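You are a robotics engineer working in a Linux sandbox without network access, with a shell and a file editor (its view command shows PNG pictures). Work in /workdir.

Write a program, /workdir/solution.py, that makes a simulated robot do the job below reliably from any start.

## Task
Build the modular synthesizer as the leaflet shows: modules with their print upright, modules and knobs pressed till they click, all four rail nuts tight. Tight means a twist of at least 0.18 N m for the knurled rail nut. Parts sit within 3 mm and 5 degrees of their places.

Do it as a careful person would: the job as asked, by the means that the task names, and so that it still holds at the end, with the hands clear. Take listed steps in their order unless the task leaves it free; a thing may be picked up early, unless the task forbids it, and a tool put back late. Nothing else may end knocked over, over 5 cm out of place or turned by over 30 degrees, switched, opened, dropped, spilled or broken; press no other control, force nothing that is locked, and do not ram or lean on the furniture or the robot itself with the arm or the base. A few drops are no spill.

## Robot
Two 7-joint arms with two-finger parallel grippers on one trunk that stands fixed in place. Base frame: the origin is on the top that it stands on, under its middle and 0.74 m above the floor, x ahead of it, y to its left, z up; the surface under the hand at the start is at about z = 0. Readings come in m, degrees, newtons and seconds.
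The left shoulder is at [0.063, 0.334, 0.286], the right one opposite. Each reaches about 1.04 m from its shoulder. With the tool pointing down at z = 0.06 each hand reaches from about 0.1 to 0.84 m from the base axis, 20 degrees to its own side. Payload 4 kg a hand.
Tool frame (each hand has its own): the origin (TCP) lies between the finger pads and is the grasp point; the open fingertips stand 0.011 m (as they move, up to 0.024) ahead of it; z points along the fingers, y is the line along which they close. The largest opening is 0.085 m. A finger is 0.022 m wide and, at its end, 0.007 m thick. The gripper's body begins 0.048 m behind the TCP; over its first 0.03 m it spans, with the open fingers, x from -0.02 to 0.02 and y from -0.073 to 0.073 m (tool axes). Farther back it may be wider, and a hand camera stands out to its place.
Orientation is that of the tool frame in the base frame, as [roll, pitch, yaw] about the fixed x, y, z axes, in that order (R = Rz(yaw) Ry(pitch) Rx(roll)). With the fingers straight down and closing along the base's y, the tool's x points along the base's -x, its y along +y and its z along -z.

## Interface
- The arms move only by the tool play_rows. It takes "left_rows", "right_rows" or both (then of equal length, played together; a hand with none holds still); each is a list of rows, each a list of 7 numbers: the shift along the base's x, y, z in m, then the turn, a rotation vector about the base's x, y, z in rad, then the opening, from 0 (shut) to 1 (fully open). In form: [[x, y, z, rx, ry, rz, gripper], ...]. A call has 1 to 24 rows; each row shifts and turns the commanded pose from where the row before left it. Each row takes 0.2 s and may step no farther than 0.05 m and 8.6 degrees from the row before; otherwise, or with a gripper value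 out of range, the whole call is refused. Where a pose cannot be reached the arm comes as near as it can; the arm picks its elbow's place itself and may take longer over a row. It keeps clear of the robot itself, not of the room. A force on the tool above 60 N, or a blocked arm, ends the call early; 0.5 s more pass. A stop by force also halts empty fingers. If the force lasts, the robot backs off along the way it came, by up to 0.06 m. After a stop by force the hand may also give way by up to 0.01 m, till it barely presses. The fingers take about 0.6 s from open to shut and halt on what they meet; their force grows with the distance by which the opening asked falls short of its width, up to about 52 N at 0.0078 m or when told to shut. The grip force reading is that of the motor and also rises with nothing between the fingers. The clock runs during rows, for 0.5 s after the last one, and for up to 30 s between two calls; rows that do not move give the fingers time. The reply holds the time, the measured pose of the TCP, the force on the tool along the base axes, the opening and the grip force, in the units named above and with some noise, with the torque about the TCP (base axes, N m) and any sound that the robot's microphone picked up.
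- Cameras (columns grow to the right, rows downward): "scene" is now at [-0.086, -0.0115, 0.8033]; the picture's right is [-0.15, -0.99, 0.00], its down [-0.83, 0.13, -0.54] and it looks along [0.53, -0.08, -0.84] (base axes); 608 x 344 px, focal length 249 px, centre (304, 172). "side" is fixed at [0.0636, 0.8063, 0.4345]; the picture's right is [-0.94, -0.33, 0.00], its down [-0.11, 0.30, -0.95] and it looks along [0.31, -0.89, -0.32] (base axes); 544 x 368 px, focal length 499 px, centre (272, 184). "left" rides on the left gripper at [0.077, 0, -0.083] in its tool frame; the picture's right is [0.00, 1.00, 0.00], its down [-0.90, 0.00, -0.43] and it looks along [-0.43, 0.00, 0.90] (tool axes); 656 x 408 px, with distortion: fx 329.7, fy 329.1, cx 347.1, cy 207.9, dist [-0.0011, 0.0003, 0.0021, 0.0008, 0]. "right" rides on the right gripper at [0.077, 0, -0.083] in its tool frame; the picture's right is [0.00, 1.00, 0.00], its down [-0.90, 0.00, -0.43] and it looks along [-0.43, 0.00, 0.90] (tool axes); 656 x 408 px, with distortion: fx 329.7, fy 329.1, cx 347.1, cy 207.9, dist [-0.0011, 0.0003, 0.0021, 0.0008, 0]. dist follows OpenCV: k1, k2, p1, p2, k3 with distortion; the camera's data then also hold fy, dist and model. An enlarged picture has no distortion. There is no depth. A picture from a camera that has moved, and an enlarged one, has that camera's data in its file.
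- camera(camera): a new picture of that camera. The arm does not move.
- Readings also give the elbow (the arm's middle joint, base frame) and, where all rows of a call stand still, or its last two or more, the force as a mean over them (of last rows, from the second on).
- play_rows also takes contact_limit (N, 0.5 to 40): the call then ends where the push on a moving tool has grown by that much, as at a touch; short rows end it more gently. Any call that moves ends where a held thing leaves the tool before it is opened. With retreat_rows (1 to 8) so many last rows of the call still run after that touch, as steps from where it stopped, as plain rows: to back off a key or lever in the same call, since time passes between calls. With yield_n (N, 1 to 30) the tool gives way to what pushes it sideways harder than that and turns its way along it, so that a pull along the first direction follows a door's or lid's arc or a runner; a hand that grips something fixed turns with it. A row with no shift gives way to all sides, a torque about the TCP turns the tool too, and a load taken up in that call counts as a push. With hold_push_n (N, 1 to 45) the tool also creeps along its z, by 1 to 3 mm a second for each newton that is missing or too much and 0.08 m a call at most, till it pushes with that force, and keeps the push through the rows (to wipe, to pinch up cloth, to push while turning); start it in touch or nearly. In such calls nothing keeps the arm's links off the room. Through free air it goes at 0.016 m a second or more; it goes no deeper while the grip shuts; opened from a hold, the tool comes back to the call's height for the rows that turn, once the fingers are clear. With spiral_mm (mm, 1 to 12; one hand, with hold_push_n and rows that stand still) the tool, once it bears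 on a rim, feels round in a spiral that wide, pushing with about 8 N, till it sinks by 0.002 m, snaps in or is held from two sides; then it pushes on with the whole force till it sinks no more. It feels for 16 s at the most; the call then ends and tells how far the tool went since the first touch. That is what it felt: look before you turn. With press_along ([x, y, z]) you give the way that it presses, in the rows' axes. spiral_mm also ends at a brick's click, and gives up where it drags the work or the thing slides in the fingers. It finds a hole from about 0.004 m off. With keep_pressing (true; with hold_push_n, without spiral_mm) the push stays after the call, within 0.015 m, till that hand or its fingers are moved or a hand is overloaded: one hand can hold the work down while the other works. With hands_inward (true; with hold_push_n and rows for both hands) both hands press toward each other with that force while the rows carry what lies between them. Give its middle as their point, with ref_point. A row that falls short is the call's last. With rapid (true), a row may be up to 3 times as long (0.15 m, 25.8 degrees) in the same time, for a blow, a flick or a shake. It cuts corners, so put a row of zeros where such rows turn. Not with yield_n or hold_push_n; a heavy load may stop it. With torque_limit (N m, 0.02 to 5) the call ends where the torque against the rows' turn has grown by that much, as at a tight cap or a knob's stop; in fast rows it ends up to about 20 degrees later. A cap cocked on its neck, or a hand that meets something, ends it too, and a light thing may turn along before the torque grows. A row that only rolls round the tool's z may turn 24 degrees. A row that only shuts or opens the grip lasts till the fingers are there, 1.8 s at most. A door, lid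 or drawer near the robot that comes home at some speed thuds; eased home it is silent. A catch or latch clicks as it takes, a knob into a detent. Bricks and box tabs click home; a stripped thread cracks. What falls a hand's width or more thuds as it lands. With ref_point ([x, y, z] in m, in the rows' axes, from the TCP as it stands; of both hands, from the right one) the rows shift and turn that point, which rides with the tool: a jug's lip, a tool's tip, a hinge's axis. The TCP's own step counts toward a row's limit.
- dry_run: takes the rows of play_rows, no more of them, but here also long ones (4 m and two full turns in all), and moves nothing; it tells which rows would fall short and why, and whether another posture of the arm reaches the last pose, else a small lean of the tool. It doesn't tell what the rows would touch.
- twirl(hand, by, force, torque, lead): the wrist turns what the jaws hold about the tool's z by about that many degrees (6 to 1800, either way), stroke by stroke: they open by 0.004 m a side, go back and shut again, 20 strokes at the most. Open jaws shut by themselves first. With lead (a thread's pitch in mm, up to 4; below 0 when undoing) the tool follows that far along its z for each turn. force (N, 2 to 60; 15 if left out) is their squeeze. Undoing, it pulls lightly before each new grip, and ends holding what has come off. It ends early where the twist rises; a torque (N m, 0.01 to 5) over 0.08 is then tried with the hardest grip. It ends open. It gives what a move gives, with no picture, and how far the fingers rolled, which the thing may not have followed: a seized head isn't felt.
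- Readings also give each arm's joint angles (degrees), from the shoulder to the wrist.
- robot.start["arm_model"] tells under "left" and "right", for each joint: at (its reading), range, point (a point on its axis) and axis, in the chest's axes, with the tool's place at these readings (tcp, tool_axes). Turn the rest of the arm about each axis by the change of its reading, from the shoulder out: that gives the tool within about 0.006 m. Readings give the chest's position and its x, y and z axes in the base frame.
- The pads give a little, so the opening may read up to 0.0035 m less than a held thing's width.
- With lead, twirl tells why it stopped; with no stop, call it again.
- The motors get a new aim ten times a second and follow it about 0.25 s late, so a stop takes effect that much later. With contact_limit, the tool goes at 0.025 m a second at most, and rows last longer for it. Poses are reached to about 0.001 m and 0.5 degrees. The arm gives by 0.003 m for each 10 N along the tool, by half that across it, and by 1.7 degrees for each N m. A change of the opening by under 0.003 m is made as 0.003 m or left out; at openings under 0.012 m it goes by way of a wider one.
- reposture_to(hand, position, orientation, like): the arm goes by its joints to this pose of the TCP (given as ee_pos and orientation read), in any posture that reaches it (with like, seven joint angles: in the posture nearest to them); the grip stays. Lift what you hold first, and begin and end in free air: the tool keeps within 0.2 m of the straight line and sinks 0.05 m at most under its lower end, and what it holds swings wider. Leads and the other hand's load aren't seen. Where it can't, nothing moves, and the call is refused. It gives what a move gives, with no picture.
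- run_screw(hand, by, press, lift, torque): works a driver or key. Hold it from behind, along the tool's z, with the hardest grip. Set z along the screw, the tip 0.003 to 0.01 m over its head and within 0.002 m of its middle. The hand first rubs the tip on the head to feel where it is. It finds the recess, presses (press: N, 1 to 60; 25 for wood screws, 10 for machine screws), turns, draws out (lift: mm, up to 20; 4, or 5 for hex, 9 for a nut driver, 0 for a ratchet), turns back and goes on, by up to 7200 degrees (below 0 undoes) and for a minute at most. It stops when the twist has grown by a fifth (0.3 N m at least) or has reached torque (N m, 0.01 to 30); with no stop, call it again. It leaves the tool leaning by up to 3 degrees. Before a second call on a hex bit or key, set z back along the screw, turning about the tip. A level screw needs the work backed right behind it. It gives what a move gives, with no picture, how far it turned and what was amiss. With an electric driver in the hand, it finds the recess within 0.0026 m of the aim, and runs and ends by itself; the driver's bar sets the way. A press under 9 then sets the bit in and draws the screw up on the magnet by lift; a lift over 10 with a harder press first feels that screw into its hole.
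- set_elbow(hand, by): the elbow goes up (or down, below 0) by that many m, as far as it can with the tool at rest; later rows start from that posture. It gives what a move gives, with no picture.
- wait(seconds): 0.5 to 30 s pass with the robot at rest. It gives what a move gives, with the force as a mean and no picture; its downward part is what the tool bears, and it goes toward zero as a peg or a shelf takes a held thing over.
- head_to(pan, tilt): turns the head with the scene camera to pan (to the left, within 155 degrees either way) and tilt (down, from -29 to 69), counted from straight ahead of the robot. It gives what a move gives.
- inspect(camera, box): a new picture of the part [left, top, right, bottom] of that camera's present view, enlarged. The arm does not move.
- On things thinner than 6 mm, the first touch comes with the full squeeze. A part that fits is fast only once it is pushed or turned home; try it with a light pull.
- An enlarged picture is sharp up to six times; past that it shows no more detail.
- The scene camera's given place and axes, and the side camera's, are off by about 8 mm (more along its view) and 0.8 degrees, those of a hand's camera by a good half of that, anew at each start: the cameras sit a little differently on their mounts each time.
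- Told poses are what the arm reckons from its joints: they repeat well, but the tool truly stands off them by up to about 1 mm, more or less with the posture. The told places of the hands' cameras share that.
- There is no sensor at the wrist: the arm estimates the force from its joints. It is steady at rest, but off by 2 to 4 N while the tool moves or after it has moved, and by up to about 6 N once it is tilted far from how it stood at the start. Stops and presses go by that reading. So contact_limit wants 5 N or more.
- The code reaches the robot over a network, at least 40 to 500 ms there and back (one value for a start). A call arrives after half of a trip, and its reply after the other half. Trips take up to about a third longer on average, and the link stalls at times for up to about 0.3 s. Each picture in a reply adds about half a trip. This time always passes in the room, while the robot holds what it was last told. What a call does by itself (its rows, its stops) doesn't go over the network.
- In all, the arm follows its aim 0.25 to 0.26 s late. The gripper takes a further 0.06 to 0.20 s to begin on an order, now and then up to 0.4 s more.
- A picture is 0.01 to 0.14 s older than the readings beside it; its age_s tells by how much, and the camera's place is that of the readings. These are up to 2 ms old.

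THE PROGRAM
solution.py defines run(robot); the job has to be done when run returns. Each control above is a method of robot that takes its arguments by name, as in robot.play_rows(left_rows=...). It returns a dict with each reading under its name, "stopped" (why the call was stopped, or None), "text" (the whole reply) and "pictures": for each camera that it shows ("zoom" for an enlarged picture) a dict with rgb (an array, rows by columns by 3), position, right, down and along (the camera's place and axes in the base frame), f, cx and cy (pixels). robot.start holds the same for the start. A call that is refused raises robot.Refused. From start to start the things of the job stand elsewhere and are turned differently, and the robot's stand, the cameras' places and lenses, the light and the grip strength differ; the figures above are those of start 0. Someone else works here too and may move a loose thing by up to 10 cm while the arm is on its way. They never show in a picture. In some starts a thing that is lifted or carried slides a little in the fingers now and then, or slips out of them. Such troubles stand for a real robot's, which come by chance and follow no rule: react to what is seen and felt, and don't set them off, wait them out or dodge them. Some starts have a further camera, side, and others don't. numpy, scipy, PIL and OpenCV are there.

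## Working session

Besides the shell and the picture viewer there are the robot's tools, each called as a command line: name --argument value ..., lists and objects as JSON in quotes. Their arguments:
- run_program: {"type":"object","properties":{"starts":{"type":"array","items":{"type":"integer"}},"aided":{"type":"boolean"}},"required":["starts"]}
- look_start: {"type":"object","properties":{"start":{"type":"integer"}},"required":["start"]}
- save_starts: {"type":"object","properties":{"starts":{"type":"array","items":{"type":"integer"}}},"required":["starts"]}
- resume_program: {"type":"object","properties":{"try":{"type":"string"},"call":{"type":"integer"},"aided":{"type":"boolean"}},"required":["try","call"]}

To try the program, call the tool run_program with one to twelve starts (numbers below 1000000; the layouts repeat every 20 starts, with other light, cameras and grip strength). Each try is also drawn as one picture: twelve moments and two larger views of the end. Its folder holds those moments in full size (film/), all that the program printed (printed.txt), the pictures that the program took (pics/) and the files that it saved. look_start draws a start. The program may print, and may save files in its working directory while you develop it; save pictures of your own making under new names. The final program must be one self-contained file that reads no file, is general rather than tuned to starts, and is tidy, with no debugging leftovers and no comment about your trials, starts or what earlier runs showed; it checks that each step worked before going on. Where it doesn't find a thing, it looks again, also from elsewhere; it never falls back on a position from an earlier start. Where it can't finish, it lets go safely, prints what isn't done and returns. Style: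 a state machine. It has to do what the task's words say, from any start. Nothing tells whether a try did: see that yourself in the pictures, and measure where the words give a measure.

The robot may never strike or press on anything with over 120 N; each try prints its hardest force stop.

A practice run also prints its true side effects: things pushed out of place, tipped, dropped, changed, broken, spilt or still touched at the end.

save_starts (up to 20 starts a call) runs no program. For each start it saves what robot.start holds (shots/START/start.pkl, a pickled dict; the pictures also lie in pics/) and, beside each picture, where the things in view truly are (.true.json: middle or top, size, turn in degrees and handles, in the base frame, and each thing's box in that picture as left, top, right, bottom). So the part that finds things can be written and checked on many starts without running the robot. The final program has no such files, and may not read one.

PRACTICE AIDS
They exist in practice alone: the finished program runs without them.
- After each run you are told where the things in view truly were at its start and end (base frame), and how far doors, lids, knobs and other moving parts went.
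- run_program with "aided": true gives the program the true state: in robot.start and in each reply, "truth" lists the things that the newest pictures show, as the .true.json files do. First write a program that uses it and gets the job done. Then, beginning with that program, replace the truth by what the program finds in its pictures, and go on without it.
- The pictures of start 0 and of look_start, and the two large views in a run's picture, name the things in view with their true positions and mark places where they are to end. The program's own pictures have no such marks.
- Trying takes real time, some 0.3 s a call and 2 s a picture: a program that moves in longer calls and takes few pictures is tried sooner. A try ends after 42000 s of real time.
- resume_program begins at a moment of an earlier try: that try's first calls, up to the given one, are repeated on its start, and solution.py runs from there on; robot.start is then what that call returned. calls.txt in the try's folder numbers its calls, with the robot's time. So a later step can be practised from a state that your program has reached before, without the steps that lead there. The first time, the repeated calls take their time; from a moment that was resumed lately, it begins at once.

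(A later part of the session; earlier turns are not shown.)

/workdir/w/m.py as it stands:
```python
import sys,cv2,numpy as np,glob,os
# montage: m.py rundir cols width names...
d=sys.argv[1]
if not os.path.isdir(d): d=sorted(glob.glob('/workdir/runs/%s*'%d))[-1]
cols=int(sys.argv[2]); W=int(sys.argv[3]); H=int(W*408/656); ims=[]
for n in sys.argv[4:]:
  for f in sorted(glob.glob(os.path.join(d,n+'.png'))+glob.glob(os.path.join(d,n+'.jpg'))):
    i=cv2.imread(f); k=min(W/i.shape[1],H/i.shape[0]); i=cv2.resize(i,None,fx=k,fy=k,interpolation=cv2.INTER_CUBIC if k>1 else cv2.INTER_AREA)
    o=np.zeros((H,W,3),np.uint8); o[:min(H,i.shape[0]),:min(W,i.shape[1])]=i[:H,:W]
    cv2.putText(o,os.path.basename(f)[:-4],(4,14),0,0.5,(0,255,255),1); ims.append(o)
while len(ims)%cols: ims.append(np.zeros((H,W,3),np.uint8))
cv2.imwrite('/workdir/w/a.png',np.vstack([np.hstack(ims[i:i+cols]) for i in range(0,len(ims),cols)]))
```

run_program --starts '[0]'

```text
start 0: the program ran to its end; ended at 34 s after 42 calls; force stops 0; side effects: none; picture: runs/003_start0/film.png
truly, at the start (base frame, m): module case middle [0.35, -0.15, 0.046], turned -90.0 degrees; clamp rail middle [0.475, -0.15, 0.017], turned -91.0 degrees; clamp rail middle [0.525, -0.15, 0.017], turned -89.0 degrees; oscillator module middle [0.507, 0.086, 0.035], turned -24.0 degrees; wobbler module middle [0.342, 0.27, 0.035], turned 24.0 degrees; filter module middle [0.482, 0.277, 0.035], turned -138.0 degrees; envelope module middle [0.485, -0.385, 0.035], turned -90.0 degrees; output module middle [0.32, 0.085, 0.035], turned -90.0 degrees; knurled rail nut middle [0.439, -0.452, 0.019], turned -172.0 degrees; knurled rail nut middle [0.457, -0.563, 0.019], turned -95.0 degrees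; knurled rail nut middle [0.585, -0.505, 0.019], turned 157.0 degrees; knurled rail nut middle [0.552, -0.576, 0.019], turned 161.0 degrees; module knob middle [0.22, -0.375, 0.009], turned -24.0 degrees; module knob middle [0.332, -0.591, 0.02], turned -1.0 degrees; module knob middle [0.398, -0.458, 0.02], turned 122.0 degrees; module knob middle [0.22, -0.537, 0.009], turned -175.0 degrees
truly, at the end (base frame, m): module case middle [0.35, -0.15, 0.046], turned -90.0 degrees; clamp rail middle [0.475, -0.15, 0.017], turned -91.0 degrees; clamp rail middle [0.525, -0.15, 0.017], turned -89.0 degrees; oscillator module middle [0.507, 0.086, 0.035], turned -24.0 degrees; wobbler module middle [0.342, 0.27, 0.035], turned 24.0 degrees; filter module middle [0.482, 0.277, 0.035], turned -138.0 degrees; envelope module middle [0.485, -0.385, 0.035], turned -90.0 degrees; output module middle [0.32, 0.085, 0.035], turned -90.0 degrees; knurled rail nut middle [0.439, -0.452, 0.019], turned -172.0 degrees; knurled rail nut middle [0.457, -0.563, 0.019], turned -95.0 degrees; knurled rail nut middle [0.585, -0.505, 0.019], turned 157.0 degrees; knurled rail nut middle [0.552, -0.576, 0.019], turned 161.0 degrees; module knob middle [0.22, -0.375, 0.009], turned -24.0 degrees; module knob middle [0.332, -0.591, 0.02], turned -1.0 degrees; module knob middle [0.398, -0.458, 0.02], turned 122.0 degrees; module knob middle [0.22, -0.537, 0.009], turned -175.0 degrees
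 about the tool's z of: [30.0, -360.0]"]
go [0.5159 0.277  0.1319] -> [0.5159, 0.2767, 0.1322] [-179.4, -25.4, 179.7] F [0.4, -0.7, -1.6] T [0.21, 0.29, -0.1] w 0.0851 0.1 q [-2.9, 49.9, -15.7, 69.8, 7.3, 86.7, 168.1] t 22.7 ["left joints allow a turn about the tool's z of: [40.0, -360.0]"]
go [0.3759 0.27   0.1319] -> [0.3759, 0.2697, 0.1313] [179.7, -25.5, -179.9] F [1.2, 1.2, -0.2] T [-0.15, 0.28, 0.03] w 0.0851 0.1 q [-5.1, 35.6, -19.2, 101.4, 6.1, 69.9, 163.4] t 25.3 ["left joints allow a turn about the tool's z of: [80.0, -360.0]"]
go None -> [0.376, 0.2698, 0.1314] [179.7, -25.5, -179.9] F [1.3, 1.1, -0.2] T [-0.14, 0.28, 0.03] w 0.0259 0.1 q [-5.1, 35.6, -19.2, 101.4, 6.1, 69.9, 163.5] t 28.3 ["left joints allow a turn about the tool's z of: [80.0, -360.0]"]
go None -> [0.376, 0.2698, 0.1314] [179.7, -25.5, -179.9] F [1.2, 1.1, -0.2] T [-0.16, 0.27, 0.03] w 0.0259 0.1 q [-5.1, 35.6, -19.2, 101.4, 6.1, 69.9, 163.5] t 29.2 ["left joints allow a turn about the tool's z of: [80.0, -360.0]"]
go None -> [0.376, 0.2698, 0.1314] [179.7, -25.5, -179.9] F [1.3, 1.2, -0.3] T [-0.16, 0.27, 0.03] w 0.0259 0.1 q [-5.1, 35.6, -19.2, 101.4, 6.1, 69.9, 163.5] t 30.1 ["left joints allow a turn about the tool's z of: [80.0, -360.0]"]
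go None -> [0.376, 0.2698, 0.1314] [179.7, -25.5, -179.9] F [1.2, 1.2, -0.2] T [-0.18, 0.27, 0.04] w 0.0 40.8 q [-5.1, 35.6, -19.2, 101.4, 6.1, 69.9, 163.5] t 31.7 ["left joints allow a turn about the tool's z of: [80.0, -360.0]"]
go None -> [0.376, 0.2698, 0.1314] [179.7, -25.5, -179.9] F [1.2, 1.1, -0.2] T [-0.15, 0.28, 0.04] w 0.0 41.3 q [-5.1, 35.6, -19.2, 101.4, 6.1, 69.9, 163.5] t 32.6 ["left joints allow a turn about the tool's z of: [80.0, -360.0]"]
go None -> [0.376, 0.2698, 0.1314] [179.7, -25.5, -179.9] F [1.3, 1.2, -0.1] T [-0.16, 0.28, 0.04] w 0.0 41.4 q [-5.1, 35.6, -19.2, 101.4, 6.1, 69.9, 163.5] t 33.5 ["left joints allow a turn about the tool's z of: [80.0, -360.0]"]
{'stopped': None, 'text': 'left hand would fall short: row 2, 3, 4 (row 2: joint 6, 7 at its end (1 is at the shoulder); short by 0.001 m and 6.0 degrees; no clear posture reaches the last pose from here; it does with the tool turned by [13.0, -2.0, 6.0] degrees about the base axes)', 'left hand would fall short': 'row 2, 3, 4 (row 2: joint 6, 7 at its end (1 is at the shoulder); short by 0.001 m and 6.0 degrees; no clear posture reaches the last pose from here; it does with the tool turned by [13.0, -2.0, 6.0] degrees about the base axes)', 'pictures': {}}
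```

```bash
cd /workdir; head -12 runs/003_start0/printed.txt | cut -c1-330; python3 w/m.py 003 2 800 'leaf?' 'side?'; cp w/a.png w/b.png; python3 w/m.py 003 2 800 caseL caseR case2 slot stud1 railend nut knob;  cp w/a.png w/c.png; python3 w/m.py 003 2 800 env out osc fil wob knobs fing fing0
```

```text
go [0.4  0.28 0.3 ] -> [0.4005, 0.2792, 0.3002] [180.0, 0.0, 179.9] F [-0.9, 1.7, -2.9] T [-0.14, 0.03, -0.01] w 0.0851 0.1 q [1.6, 6.3, -7.4, 101.2, 0.9, 72.5, 170.8] t 3.0 ["left joints allow a turn about the tool's z of: [0.0, -350.0]"]
[-5.53745928e-04  0.00000000e+00 -9.99973766e-01]
go [ 0.3839 -0.15    0.2519] -> [0.3834, -0.1495, 0.2521] [-179.7, -25.5, -179.8] F [0.5, -0.4, 1.5] T [0.33, 0.05, 0.02] w 0.0851 0.1 q [53.8, 36.3, 54.9, 85.7, -28.0, 99.3, -175.5] t 7.1 ["right joints allow a turn about the tool's z of: [20.0, -360.0]"]
go [ 0.3839 -0.293   0.1519] -> [0.3834, -0.294, 0.152] [179.5, -25.5, -179.9] F [0.9, 1.4, 1.0] T [0.05, 0.19, 0.14] w 0.0851 0.0 q [37.7, 41.0, 53.7, 101.1, -25.9, 81.0, -153.7] t 9.7 ["right joints allow a turn about the tool's z of: [60.0, -360.0]"]
go [ 0.5189 -0.385   0.1319] -> [0.5197, -0.3852, 0.1317] [179.9, -25.7, 179.8] F [-0.8, -0.5, 1.1] T [0.23, -0.08, 0.08] w 0.0851 0.0 q [17.1, 56.4, 49.6, 70.1, -28.8, 93.6, -150.0] t 12.4 ["right joints allow a turn about the tool's z of: [40.0, -360.0]"]
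go [ 0.3  -0.5   0.25] -> [0.2987, -0.4992, 0.2506] [179.7, 0.6, -179.9] F [-0.8, -0.1, -0.2] T [0.1, -0.05, -0.06] w 0.0851 0.0 q [33.7, 0.5, 71.9, 117.6, -1.2, 62.0, -141.2] t 15.8 ["right joints allow a turn about the tool's z of: [120.0, -310.0]"]
go [0.3539 0.085  0.1319] -> [0.3536, 0.086, 0.1323] [179.9, -25.3, -179.9] F [0.8, 1.8, -0.9] T [-0.27, 0.25, 0.0] w 0.0851 0.1 q [21.2, 38.4, -13.4, 93.7, -5.5, 70.2, 149.4] t 18.7 ["left joints allow a turn about the tool's z of: [90.0, -360.0]"]
go [0.5409 0.086  0.1319] -> [0.5411, 0.086, 0.1319] [179.9, -25.7, 179.9] F [1.3, -0.3, 0.7] T [-0.02, 0.11, -0.06] w 0.0851 0.1 q [18.3, 59.6, -9.5, 47.4, -2.2, 96.8, 155.5] t 20.7 ["left joints allow a turn about the tool's z of: [30.0, -360.0]"]
go [0.5159 0.277  0.1319] -> [0.5159, 0.2767, 0.1322] [-179.4, -25.4, 179.7] F [0.4, -0.7, -1.6] T [0.21, 0.29, -0.1] w 0.0851 0.1 q [-2.9, 49.9, -15.7, 69.8, 7.3, 86.7, 168.1] t 22.7 ["left joints allow a turn about the tool's z of: [40.0, -360.0]"]
go [0.3759 0.27   0.1319] -> [0.3759, 0.2697, 0.1313] [179.7, -25.5, -179.9] F [1.2, 1.2, -0.2] T [-0.15, 0.28, 0.03] w 0.0851 0.1 q [-5.1, 35.6, -19.2, 101.4, 6.1, 69.9, 163.4] t 25.3 ["left joints allow a turn about the tool's z of: [80.0, -360.0]"]
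go None -> [0.376, 0.2698, 0.1314] [179.7, -25.5, -179.9] F [1.3, 1.1, -0.2] T [-0.14, 0.28, 0.03] w 0.0259 0.1 q [-5.1, 35.6, -19.2, 101.4, 6.1, 69.9, 163.5] t 28.3 ["left joints allow a turn about the tool's z of: [80.0, -360.0]"]
go None -> [0.376, 0.2698, 0.1314] [179.7, -25.5, -179.9] F [1.2, 1.1, -0.2] T [-0.16, 0.27, 0.03] w 0.0259 0.1 q [-5.1, 35.6, -19.2, 101.4, 6.1, 69.9, 163.5] t 29.2 ["left joints allow a turn about the tool's z of: [80.0, -360.0]"]
```

View /workdir/w/b.png

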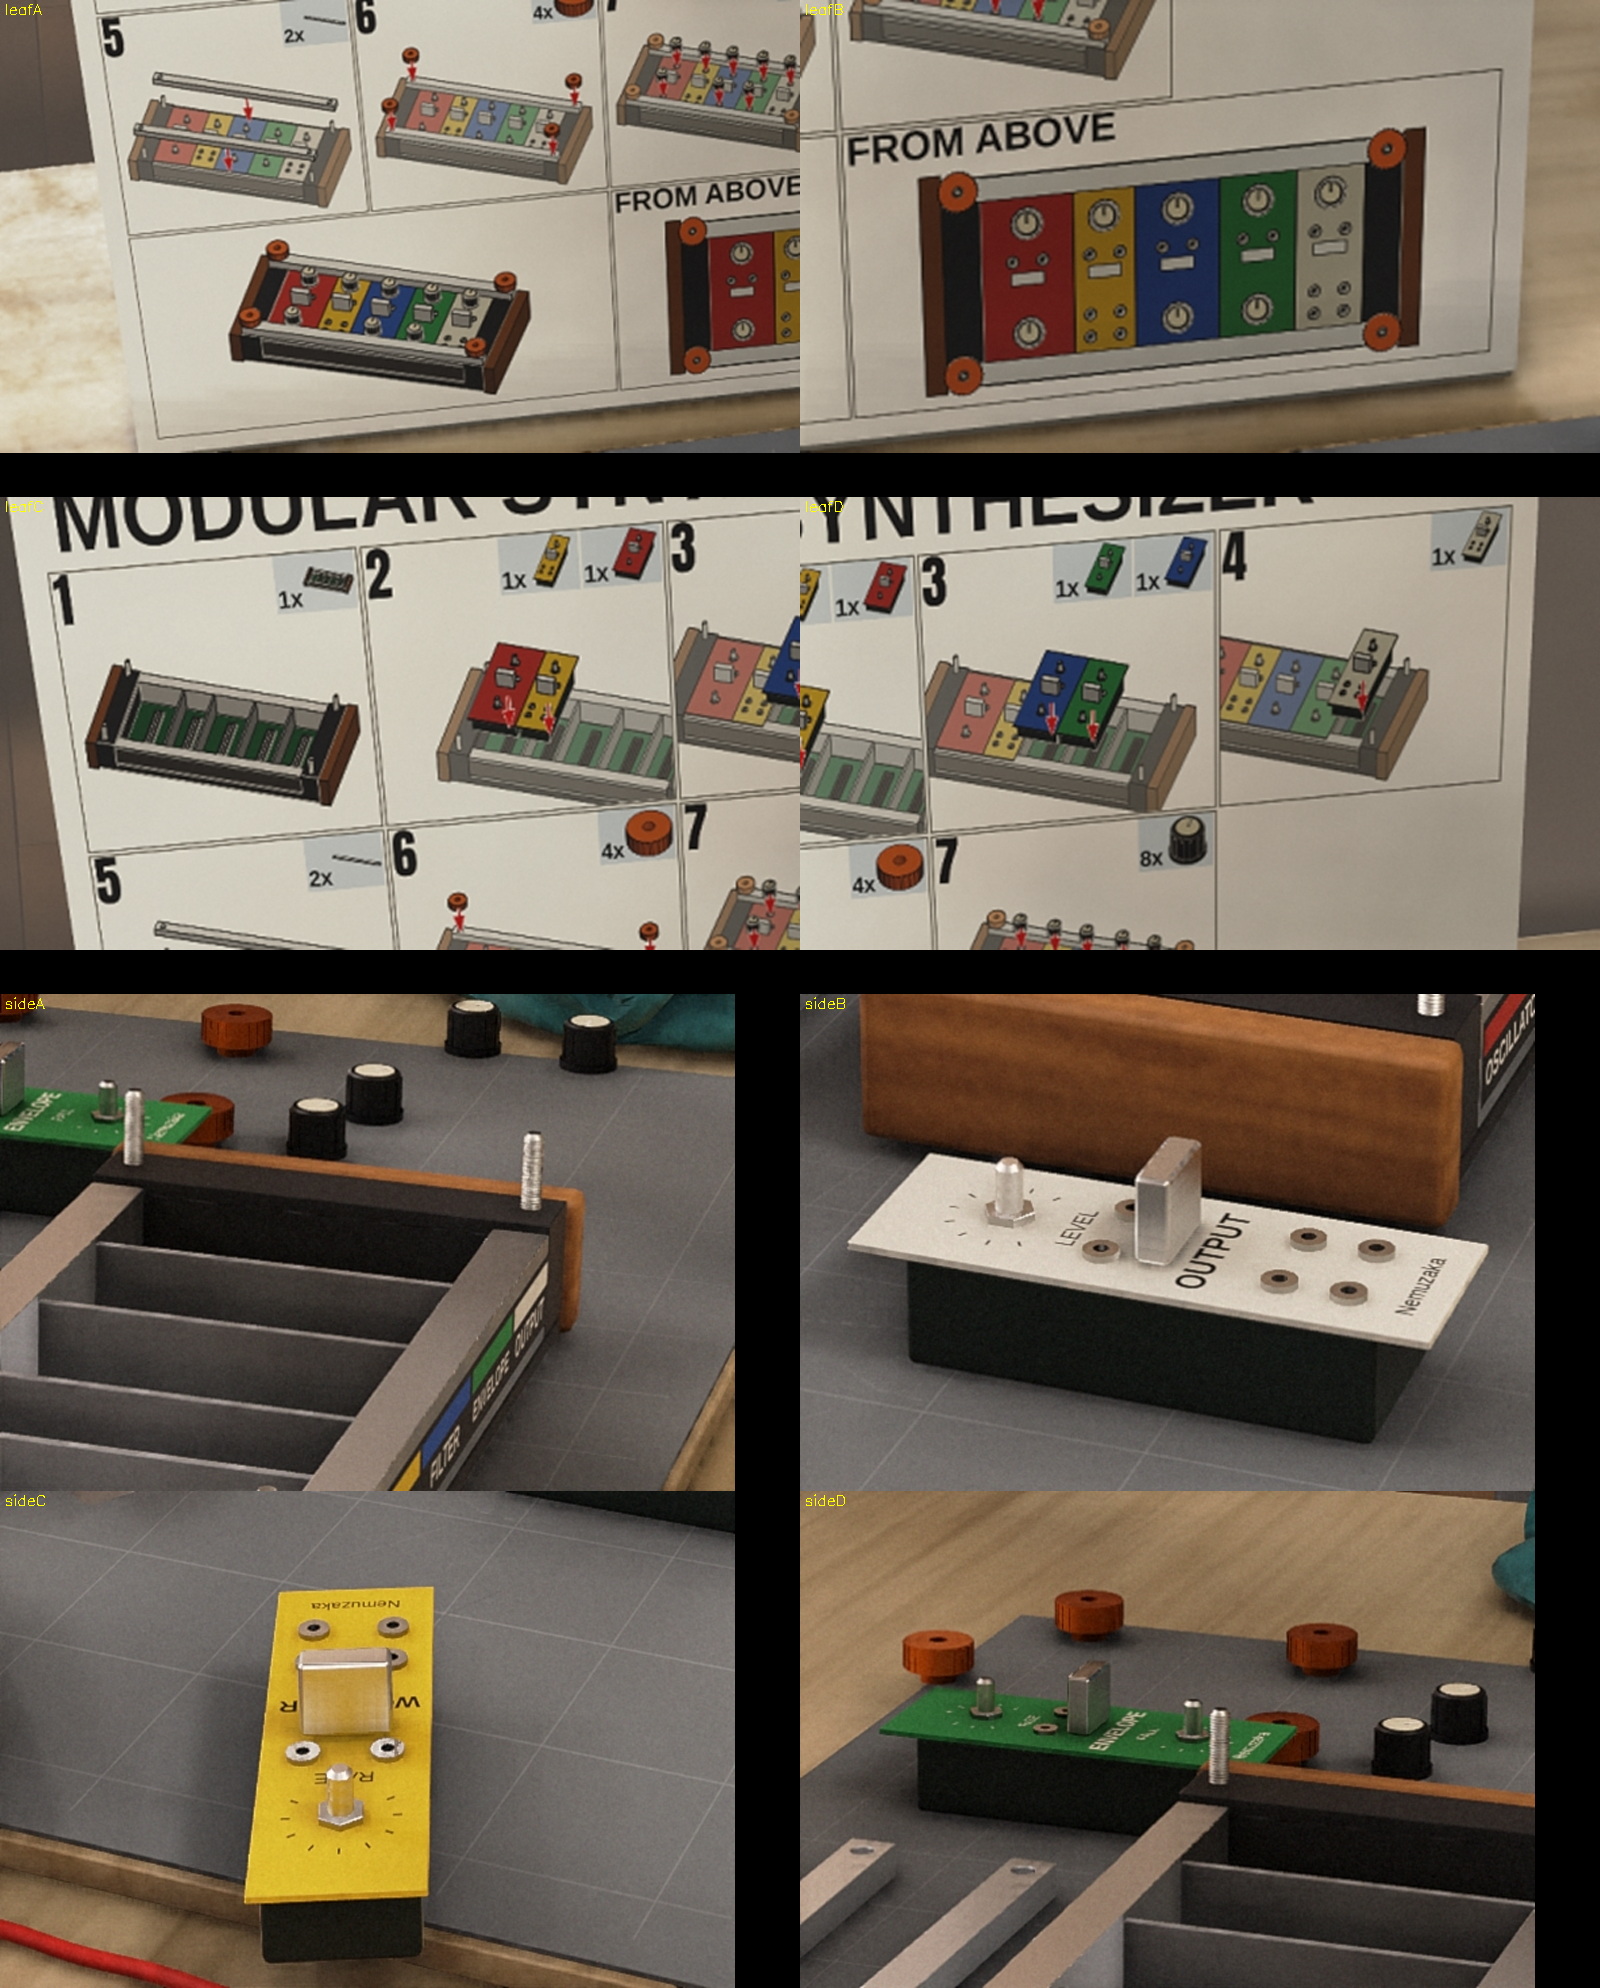

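View /workdir/w/c.png

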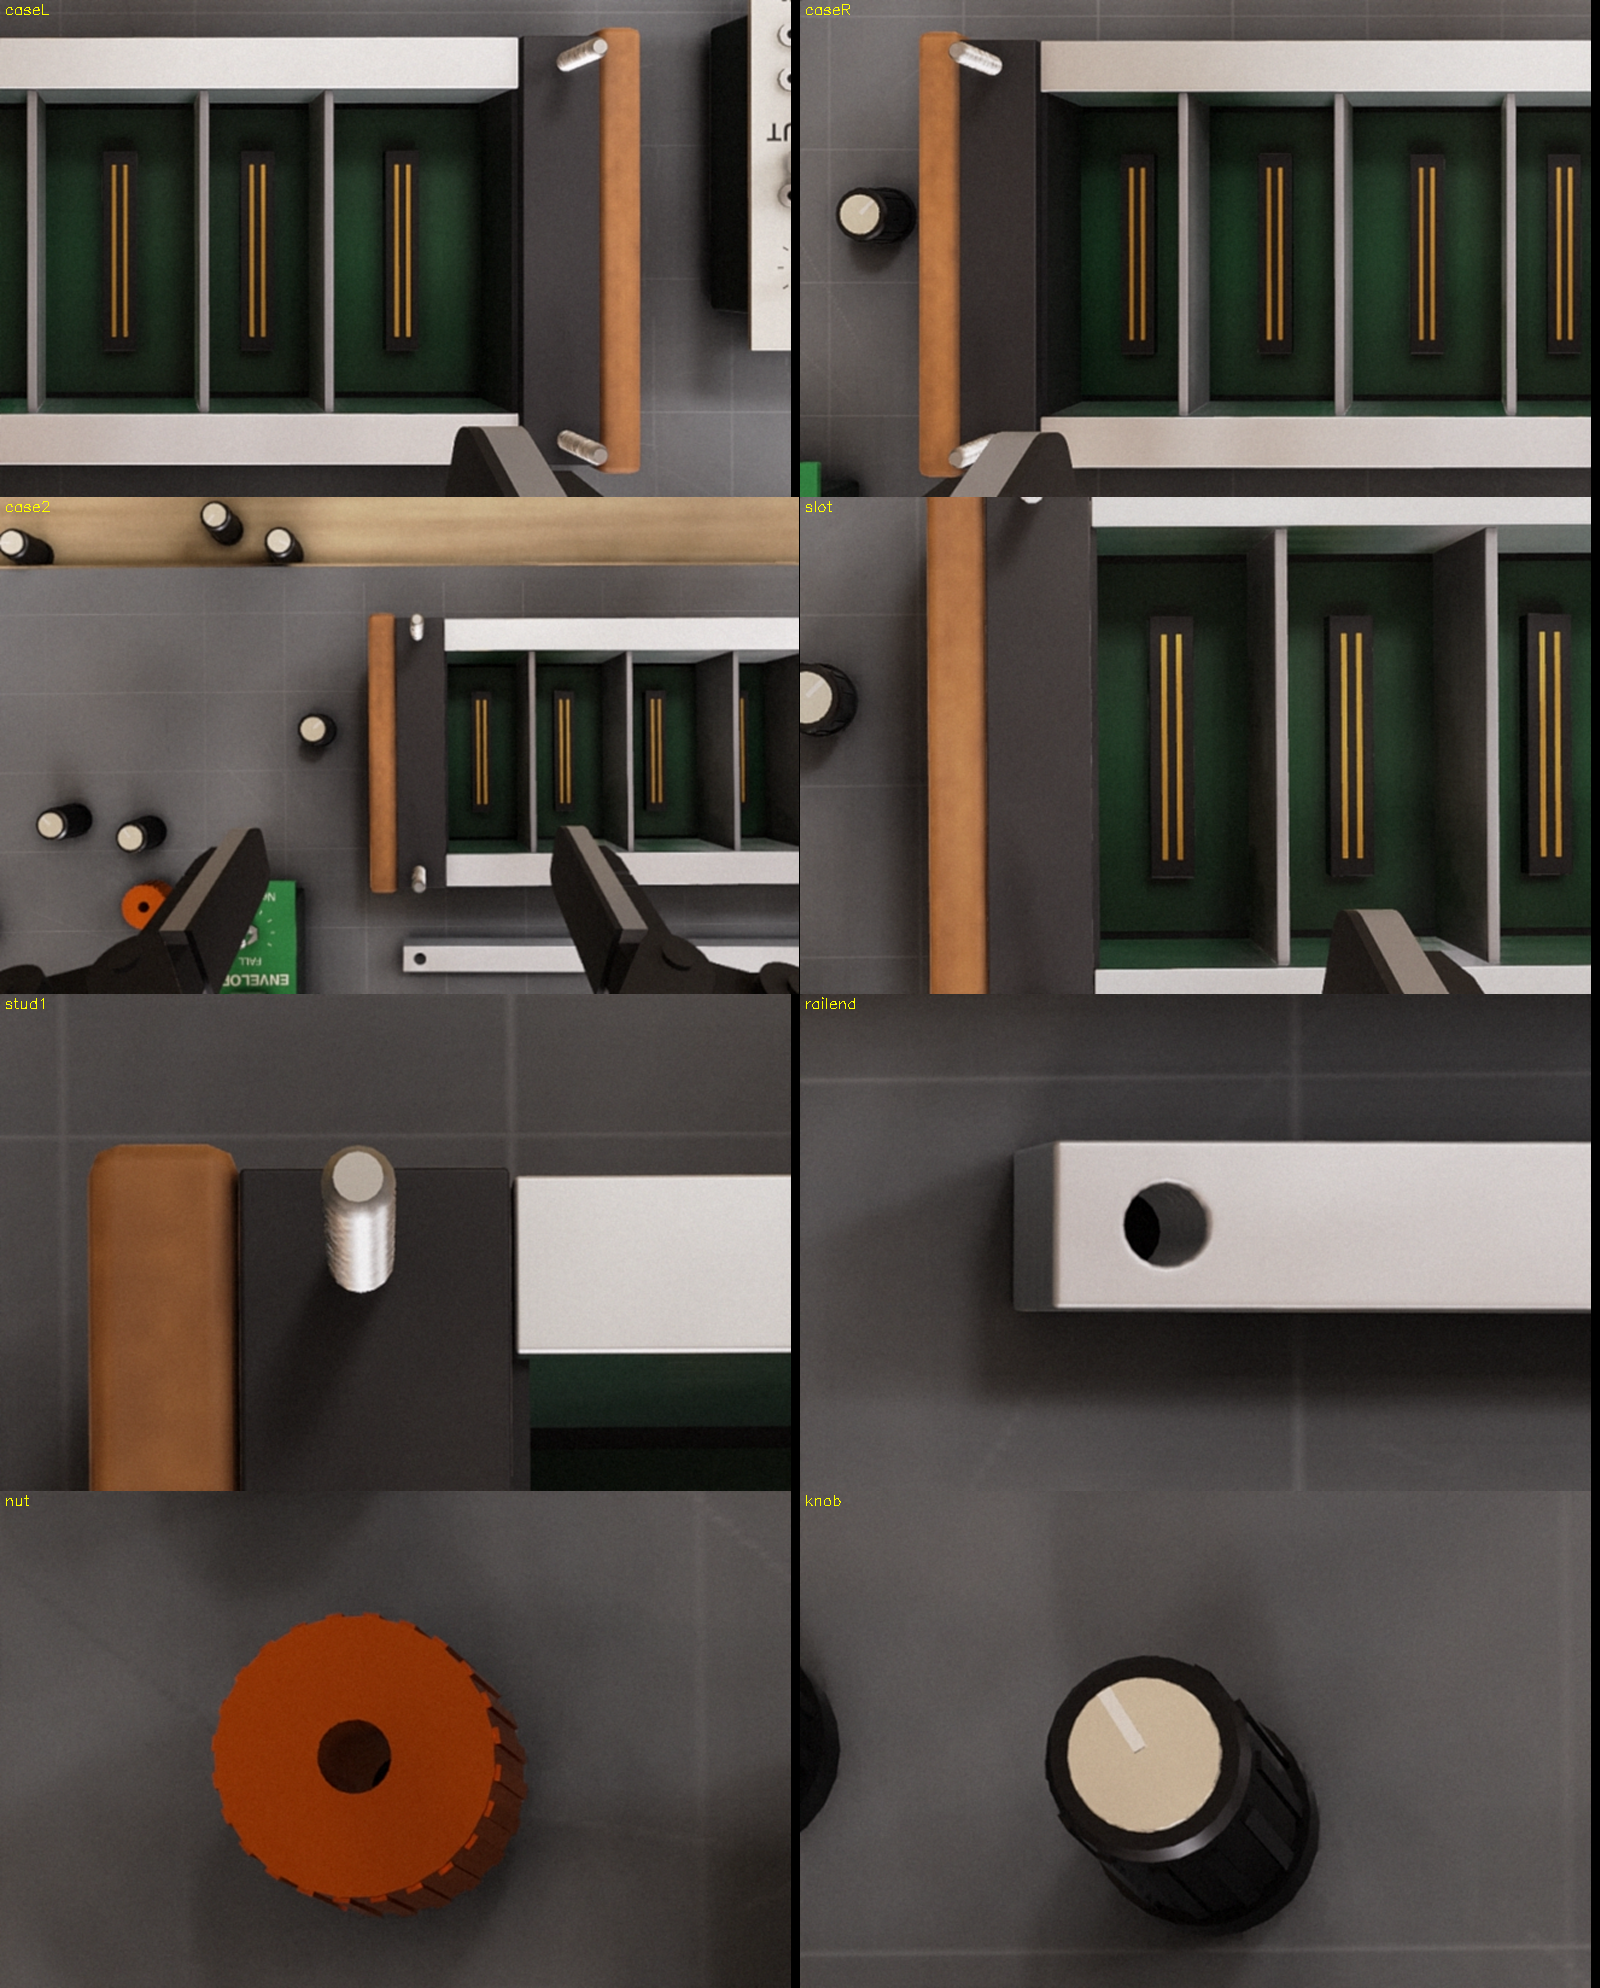

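View /workdir/w/a.png

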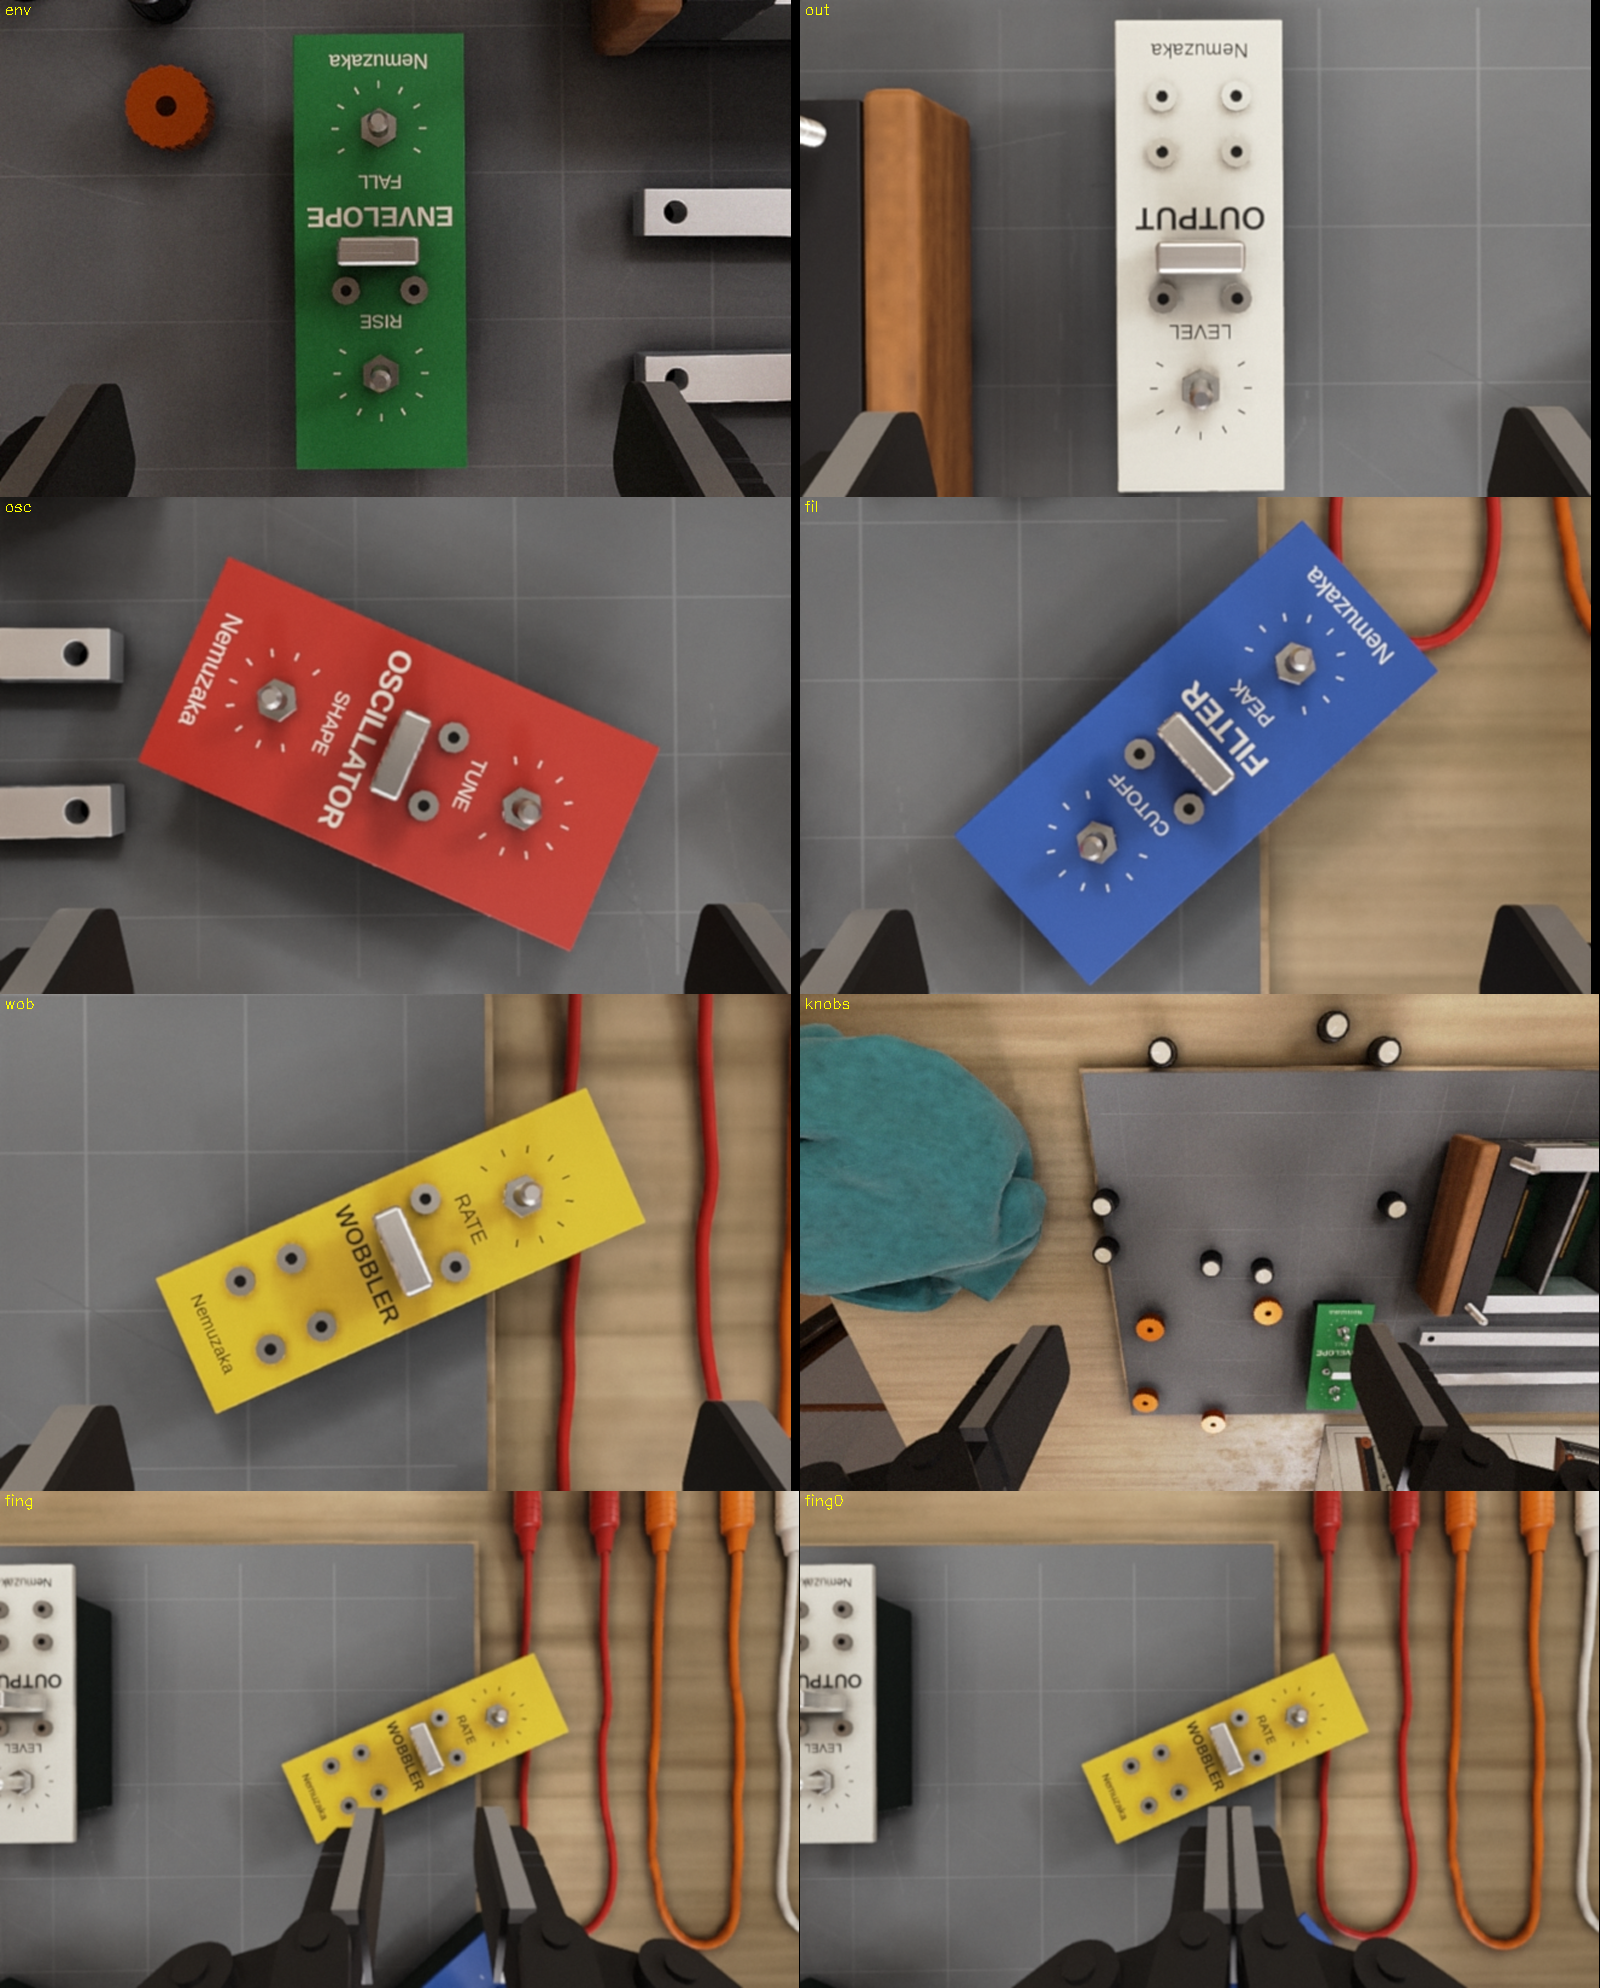

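```bash
cd /workdir; python3 -c "
import pickle,numpy as np
from scipy.spatial.transform import Rotation as Rot
np.set_printoptions(precision=4,suppress=True,linewidth=200)
for s in range(20):
    st=pickle.load(open(f'shots/{s}/start.pkl','rb'))
    for h in ('left','right')[:1 if s>3 else 2]:
        p=st['pictures'][h]; R=Rot.from_euler('xyz',st[h+'_orientation'],degrees=True).as_matrix()
        print(s,h,R.T@(p['position']-st[h+'_ee_pos']),R.T@p['along'],R.T@p['right'],p['rgb'].shape[:2],p['f'],p['fy'],p['cx'],p['cy'],p['dist'], st['pictures']['scene']['f'],st['pictures']['scene']['rgb'].shape[:2],st['pictures']['scene']['position'])
"; python3 -c "
import cv2,numpy as np
ims=[cv2.resize(cv2.imread(f'shots/{s}/pics/000_right.png'),(400,249),interpolation=cv2.INTER_AREA) for s in range(20)]
cv2.imwrite('w/a.png',np.vstack([np.hstack(ims[i*4:i*4+4]) for i in range(5)]))"
```

```text
0 left [ 0.0772  0.0013 -0.0824] [-0.4301  0.001   0.9028] [ 0.      1.     -0.0012] (408, 656) 329.7 329.1 347.1 207.9 [-0.0011  0.0003  0.0021  0.0008  0.    ] 248.9 (344, 608) [-0.086  -0.0115  0.8033]
0 right [ 0.0772  0.0004 -0.0831] [-0.4299  0.0002  0.9029] [ 0.0007  1.     -0.0001] (408, 656) 329.7 329.1 347.1 207.9 [-0.0011  0.0003  0.0021  0.0008  0.    ] 248.9 (344, 608) [-0.086  -0.0115  0.8033]
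1 left [ 0.0768  0.0011 -0.0822] [-0.4311 -0.0018  0.9024] [-0.0008  1.      0.0017] (408, 656) 329.7 329.1 347.1 207.9 [-0.0011  0.0003  0.0021  0.0008  0.    ] 237.4 (344, 608) [-0.079   0.008   0.8108]
1 right [ 0.0769  0.0003 -0.083 ] [-0.431  -0.002   0.9024] [-0.0009  1.      0.0018] (408, 656) 329.7 329.1 347.1 207.9 [-0.0011  0.0003  0.0021  0.0008  0.    ] 237.4 (344, 608) [-0.079   0.008   0.8108]
2 left [ 0.0769 -0.0008 -0.0822] [-0.4306 -0.0015  0.9026] [-0.001   1.      0.0013] (408, 656) 329.7 329.1 347.1 207.9 [-0.0011  0.0003  0.0021  0.0008  0.    ] 250.2 (344, 608) [-0.0869 -0.024   0.8054]
2 right [ 0.0768 -0.0003 -0.083 ] [-0.4306 -0.0017  0.9026] [-0.001   1.      0.0015] (408, 656) 329.7 329.1 347.1 207.9 [-0.0011  0.0003  0.0021  0.0008  0.    ] 250.2 (344, 608) [-0.0869 -0.024   0.8054]
3 left [ 0.0762  0.0009 -0.0823] [-0.4303 -0.0001  0.9027] [-0.0001  1.      0.0001] (408, 656) 329.7 329.1 347.1 207.9 [-0.0011  0.0003  0.0021  0.0008  0.    ] 250.3 (344, 608) [-0.0898  0.0193  0.8011]
3 right [ 0.0768  0.0005 -0.0831] [-0.4291 -0.0009  0.9033] [-0.0001  1.      0.0009] (408, 656) 329.7 329.1 347.1 207.9 [-0.0011  0.0003  0.0021  0.0008  0.    ] 250.3 (344, 608) [-0.0898  0.0193  0.8011]
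4 left [ 0.0767 -0.0012 -0.0824] [-0.4315 -0.001   0.9021] [0.0016 1.     0.0018] (408, 656) 329.7 329.1 347.1 207.9 [-0.0011  0.0003  0.0021  0.0008  0.    ] 214.1 (344, 608) [-0.0891  0.0034  0.7994]
5 left [ 0.0782  0.0007 -0.0822] [-0.4318 -0.0016  0.9021] [-0.0009  1.      0.0014] (408, 656) 329.7 329.1 347.1 207.9 [-0.0011  0.0003  0.0021  0.0008  0.    ] 270.6 (344, 608) [-0.0889 -0.0202  0.8024]
6 left [ 0.0776 -0.0011 -0.0822] [-0.431  -0.0012  0.9023] [-0.001  1.     0.001] (408, 656) 329.7 329.1 347.1 207.9 [-0.0011  0.0003  0.0021  0.0008  0.    ] 211.1 (344, 608) [-0.0749 -0.0154  0.8178]
7 left [ 0.0771 -0.0015 -0.0822] [-0.4312  0.0007  0.9023] [-0.      1.     -0.0008] (408, 656) 329.7 329.1 347.1 207.9 [-0.0011  0.0003  0.0021  0.0008  0.    ] 210.6 (344, 608) [-0.0987  0.0343  0.7987]
8 left [ 0.0782 -0.0005 -0.0826] [-0.4316  0.0004  0.9021] [-0.0016  1.     -0.0013] (408, 656) 329.7 329.1 347.1 207.9 [-0.0011  0.0003  0.0021  0.0008  0.    ] 210.8 (344, 608) [-0.0917 -0.0105  0.7976]
9 left [ 0.0784 -0.0007 -0.0821] [-0.4308  0.      0.9025] [-0.0011  1.     -0.0005] (408, 656) 329.7 329.1 347.1 207.9 [-0.0011  0.0003  0.0021  0.0008  0.    ] 252.5 (344, 608) [-0.0891 -0.0222  0.8028]
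10 left [ 0.0774 -0.0013 -0.0826] [-0.4301  0.      0.9028] [-0.0004  1.     -0.0002] (408, 656) 329.7 329.1 347.1 207.9 [-0.0011  0.0003  0.0021  0.0008  0.    ] 260.2 (344, 608) [-0.0917  0.0052  0.7971]
11 left [ 0.0777  0.     -0.0824] [-0.4303 -0.0011  0.9026] [0.0007 1.     0.0015] (408, 656) 329.7 329.1 347.1 207.9 [-0.0011  0.0003  0.0021  0.0008  0.    ] 226.2 (344, 608) [-0.0881 -0.0151  0.8018]
12 left [ 0.0779 -0.0008 -0.0824] [-0.4302 -0.0006  0.9028] [-0.      1.      0.0007] (408, 656) 329.7 329.1 347.1 207.9 [-0.0011  0.0003  0.0021  0.0008  0.    ] 239.5 (344, 608) [-0.0886 -0.0011  0.8   ]
13 left [ 0.0767 -0.0011 -0.0823] [-0.4304 -0.0008  0.9027] [0.0009 1.     0.0013] (408, 656) 329.7 329.1 347.1 207.9 [-0.0011  0.0003  0.0021  0.0008  0.    ] 212.4 (344, 608) [-0.0758 -0.0124  0.8159]
14 left [ 0.0767  0.0008 -0.0825] [-0.4311  0.0005  0.9023] [0.001 1.    0.   ] (408, 656) 329.7 329.1 347.1 207.9 [-0.0011  0.0003  0.0021  0.0008  0.    ] 235.4 (344, 608) [-0.0876 -0.014   0.802 ]
15 left [ 0.0775  0.0004 -0.0823] [-0.4293 -0.0001  0.9031] [0.0025 1.     0.0013] (408, 656) 329.7 329.1 347.1 207.9 [-0.0011  0.0003  0.0021  0.0008  0.    ] 227.5 (344, 608) [-0.092   0.0239  0.8005]
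16 left [ 0.0778 -0.0005 -0.0825] [-0.4307  0.0023  0.9024] [ 0.0012  1.     -0.002 ] (408, 656) 329.7 329.1 347.1 207.9 [-0.0011  0.0003  0.0021  0.0008  0.    ] 213.4 (344, 608) [-0.0859 -0.0136  0.8037]
17 left [ 0.0758  0.0009 -0.0825] [-0.4296  0.0009  0.9031] [ 0.0007  1.     -0.0006] (408, 656) 329.7 329.1 347.1 207.9 [-0.0011  0.0003  0.0021  0.0008  0.    ] 266.0 (344, 608) [-0.087  -0.0228  0.805 ]
18 left [ 0.0764  0.0006 -0.0822] [-0.4295  0.0006  0.903 ] [ 0.0007  1.     -0.0004] (408, 656) 329.7 329.1 347.1 207.9 [-0.0011  0.0003  0.0021  0.0008  0.    ] 260.4 (344, 608) [-0.0903 -0.0285  0.8037]
19 left [ 0.0775 -0.0012 -0.0821] [-0.4287  0.0008  0.9034] [-0.0001  1.     -0.0008] (408, 656) 329.7 329.1 347.1 207.9 [-0.0011  0.0003  0.0021  0.0008  0.    ] 205.8 (344, 608) [-0.0899 -0.0263  0.8033]
```

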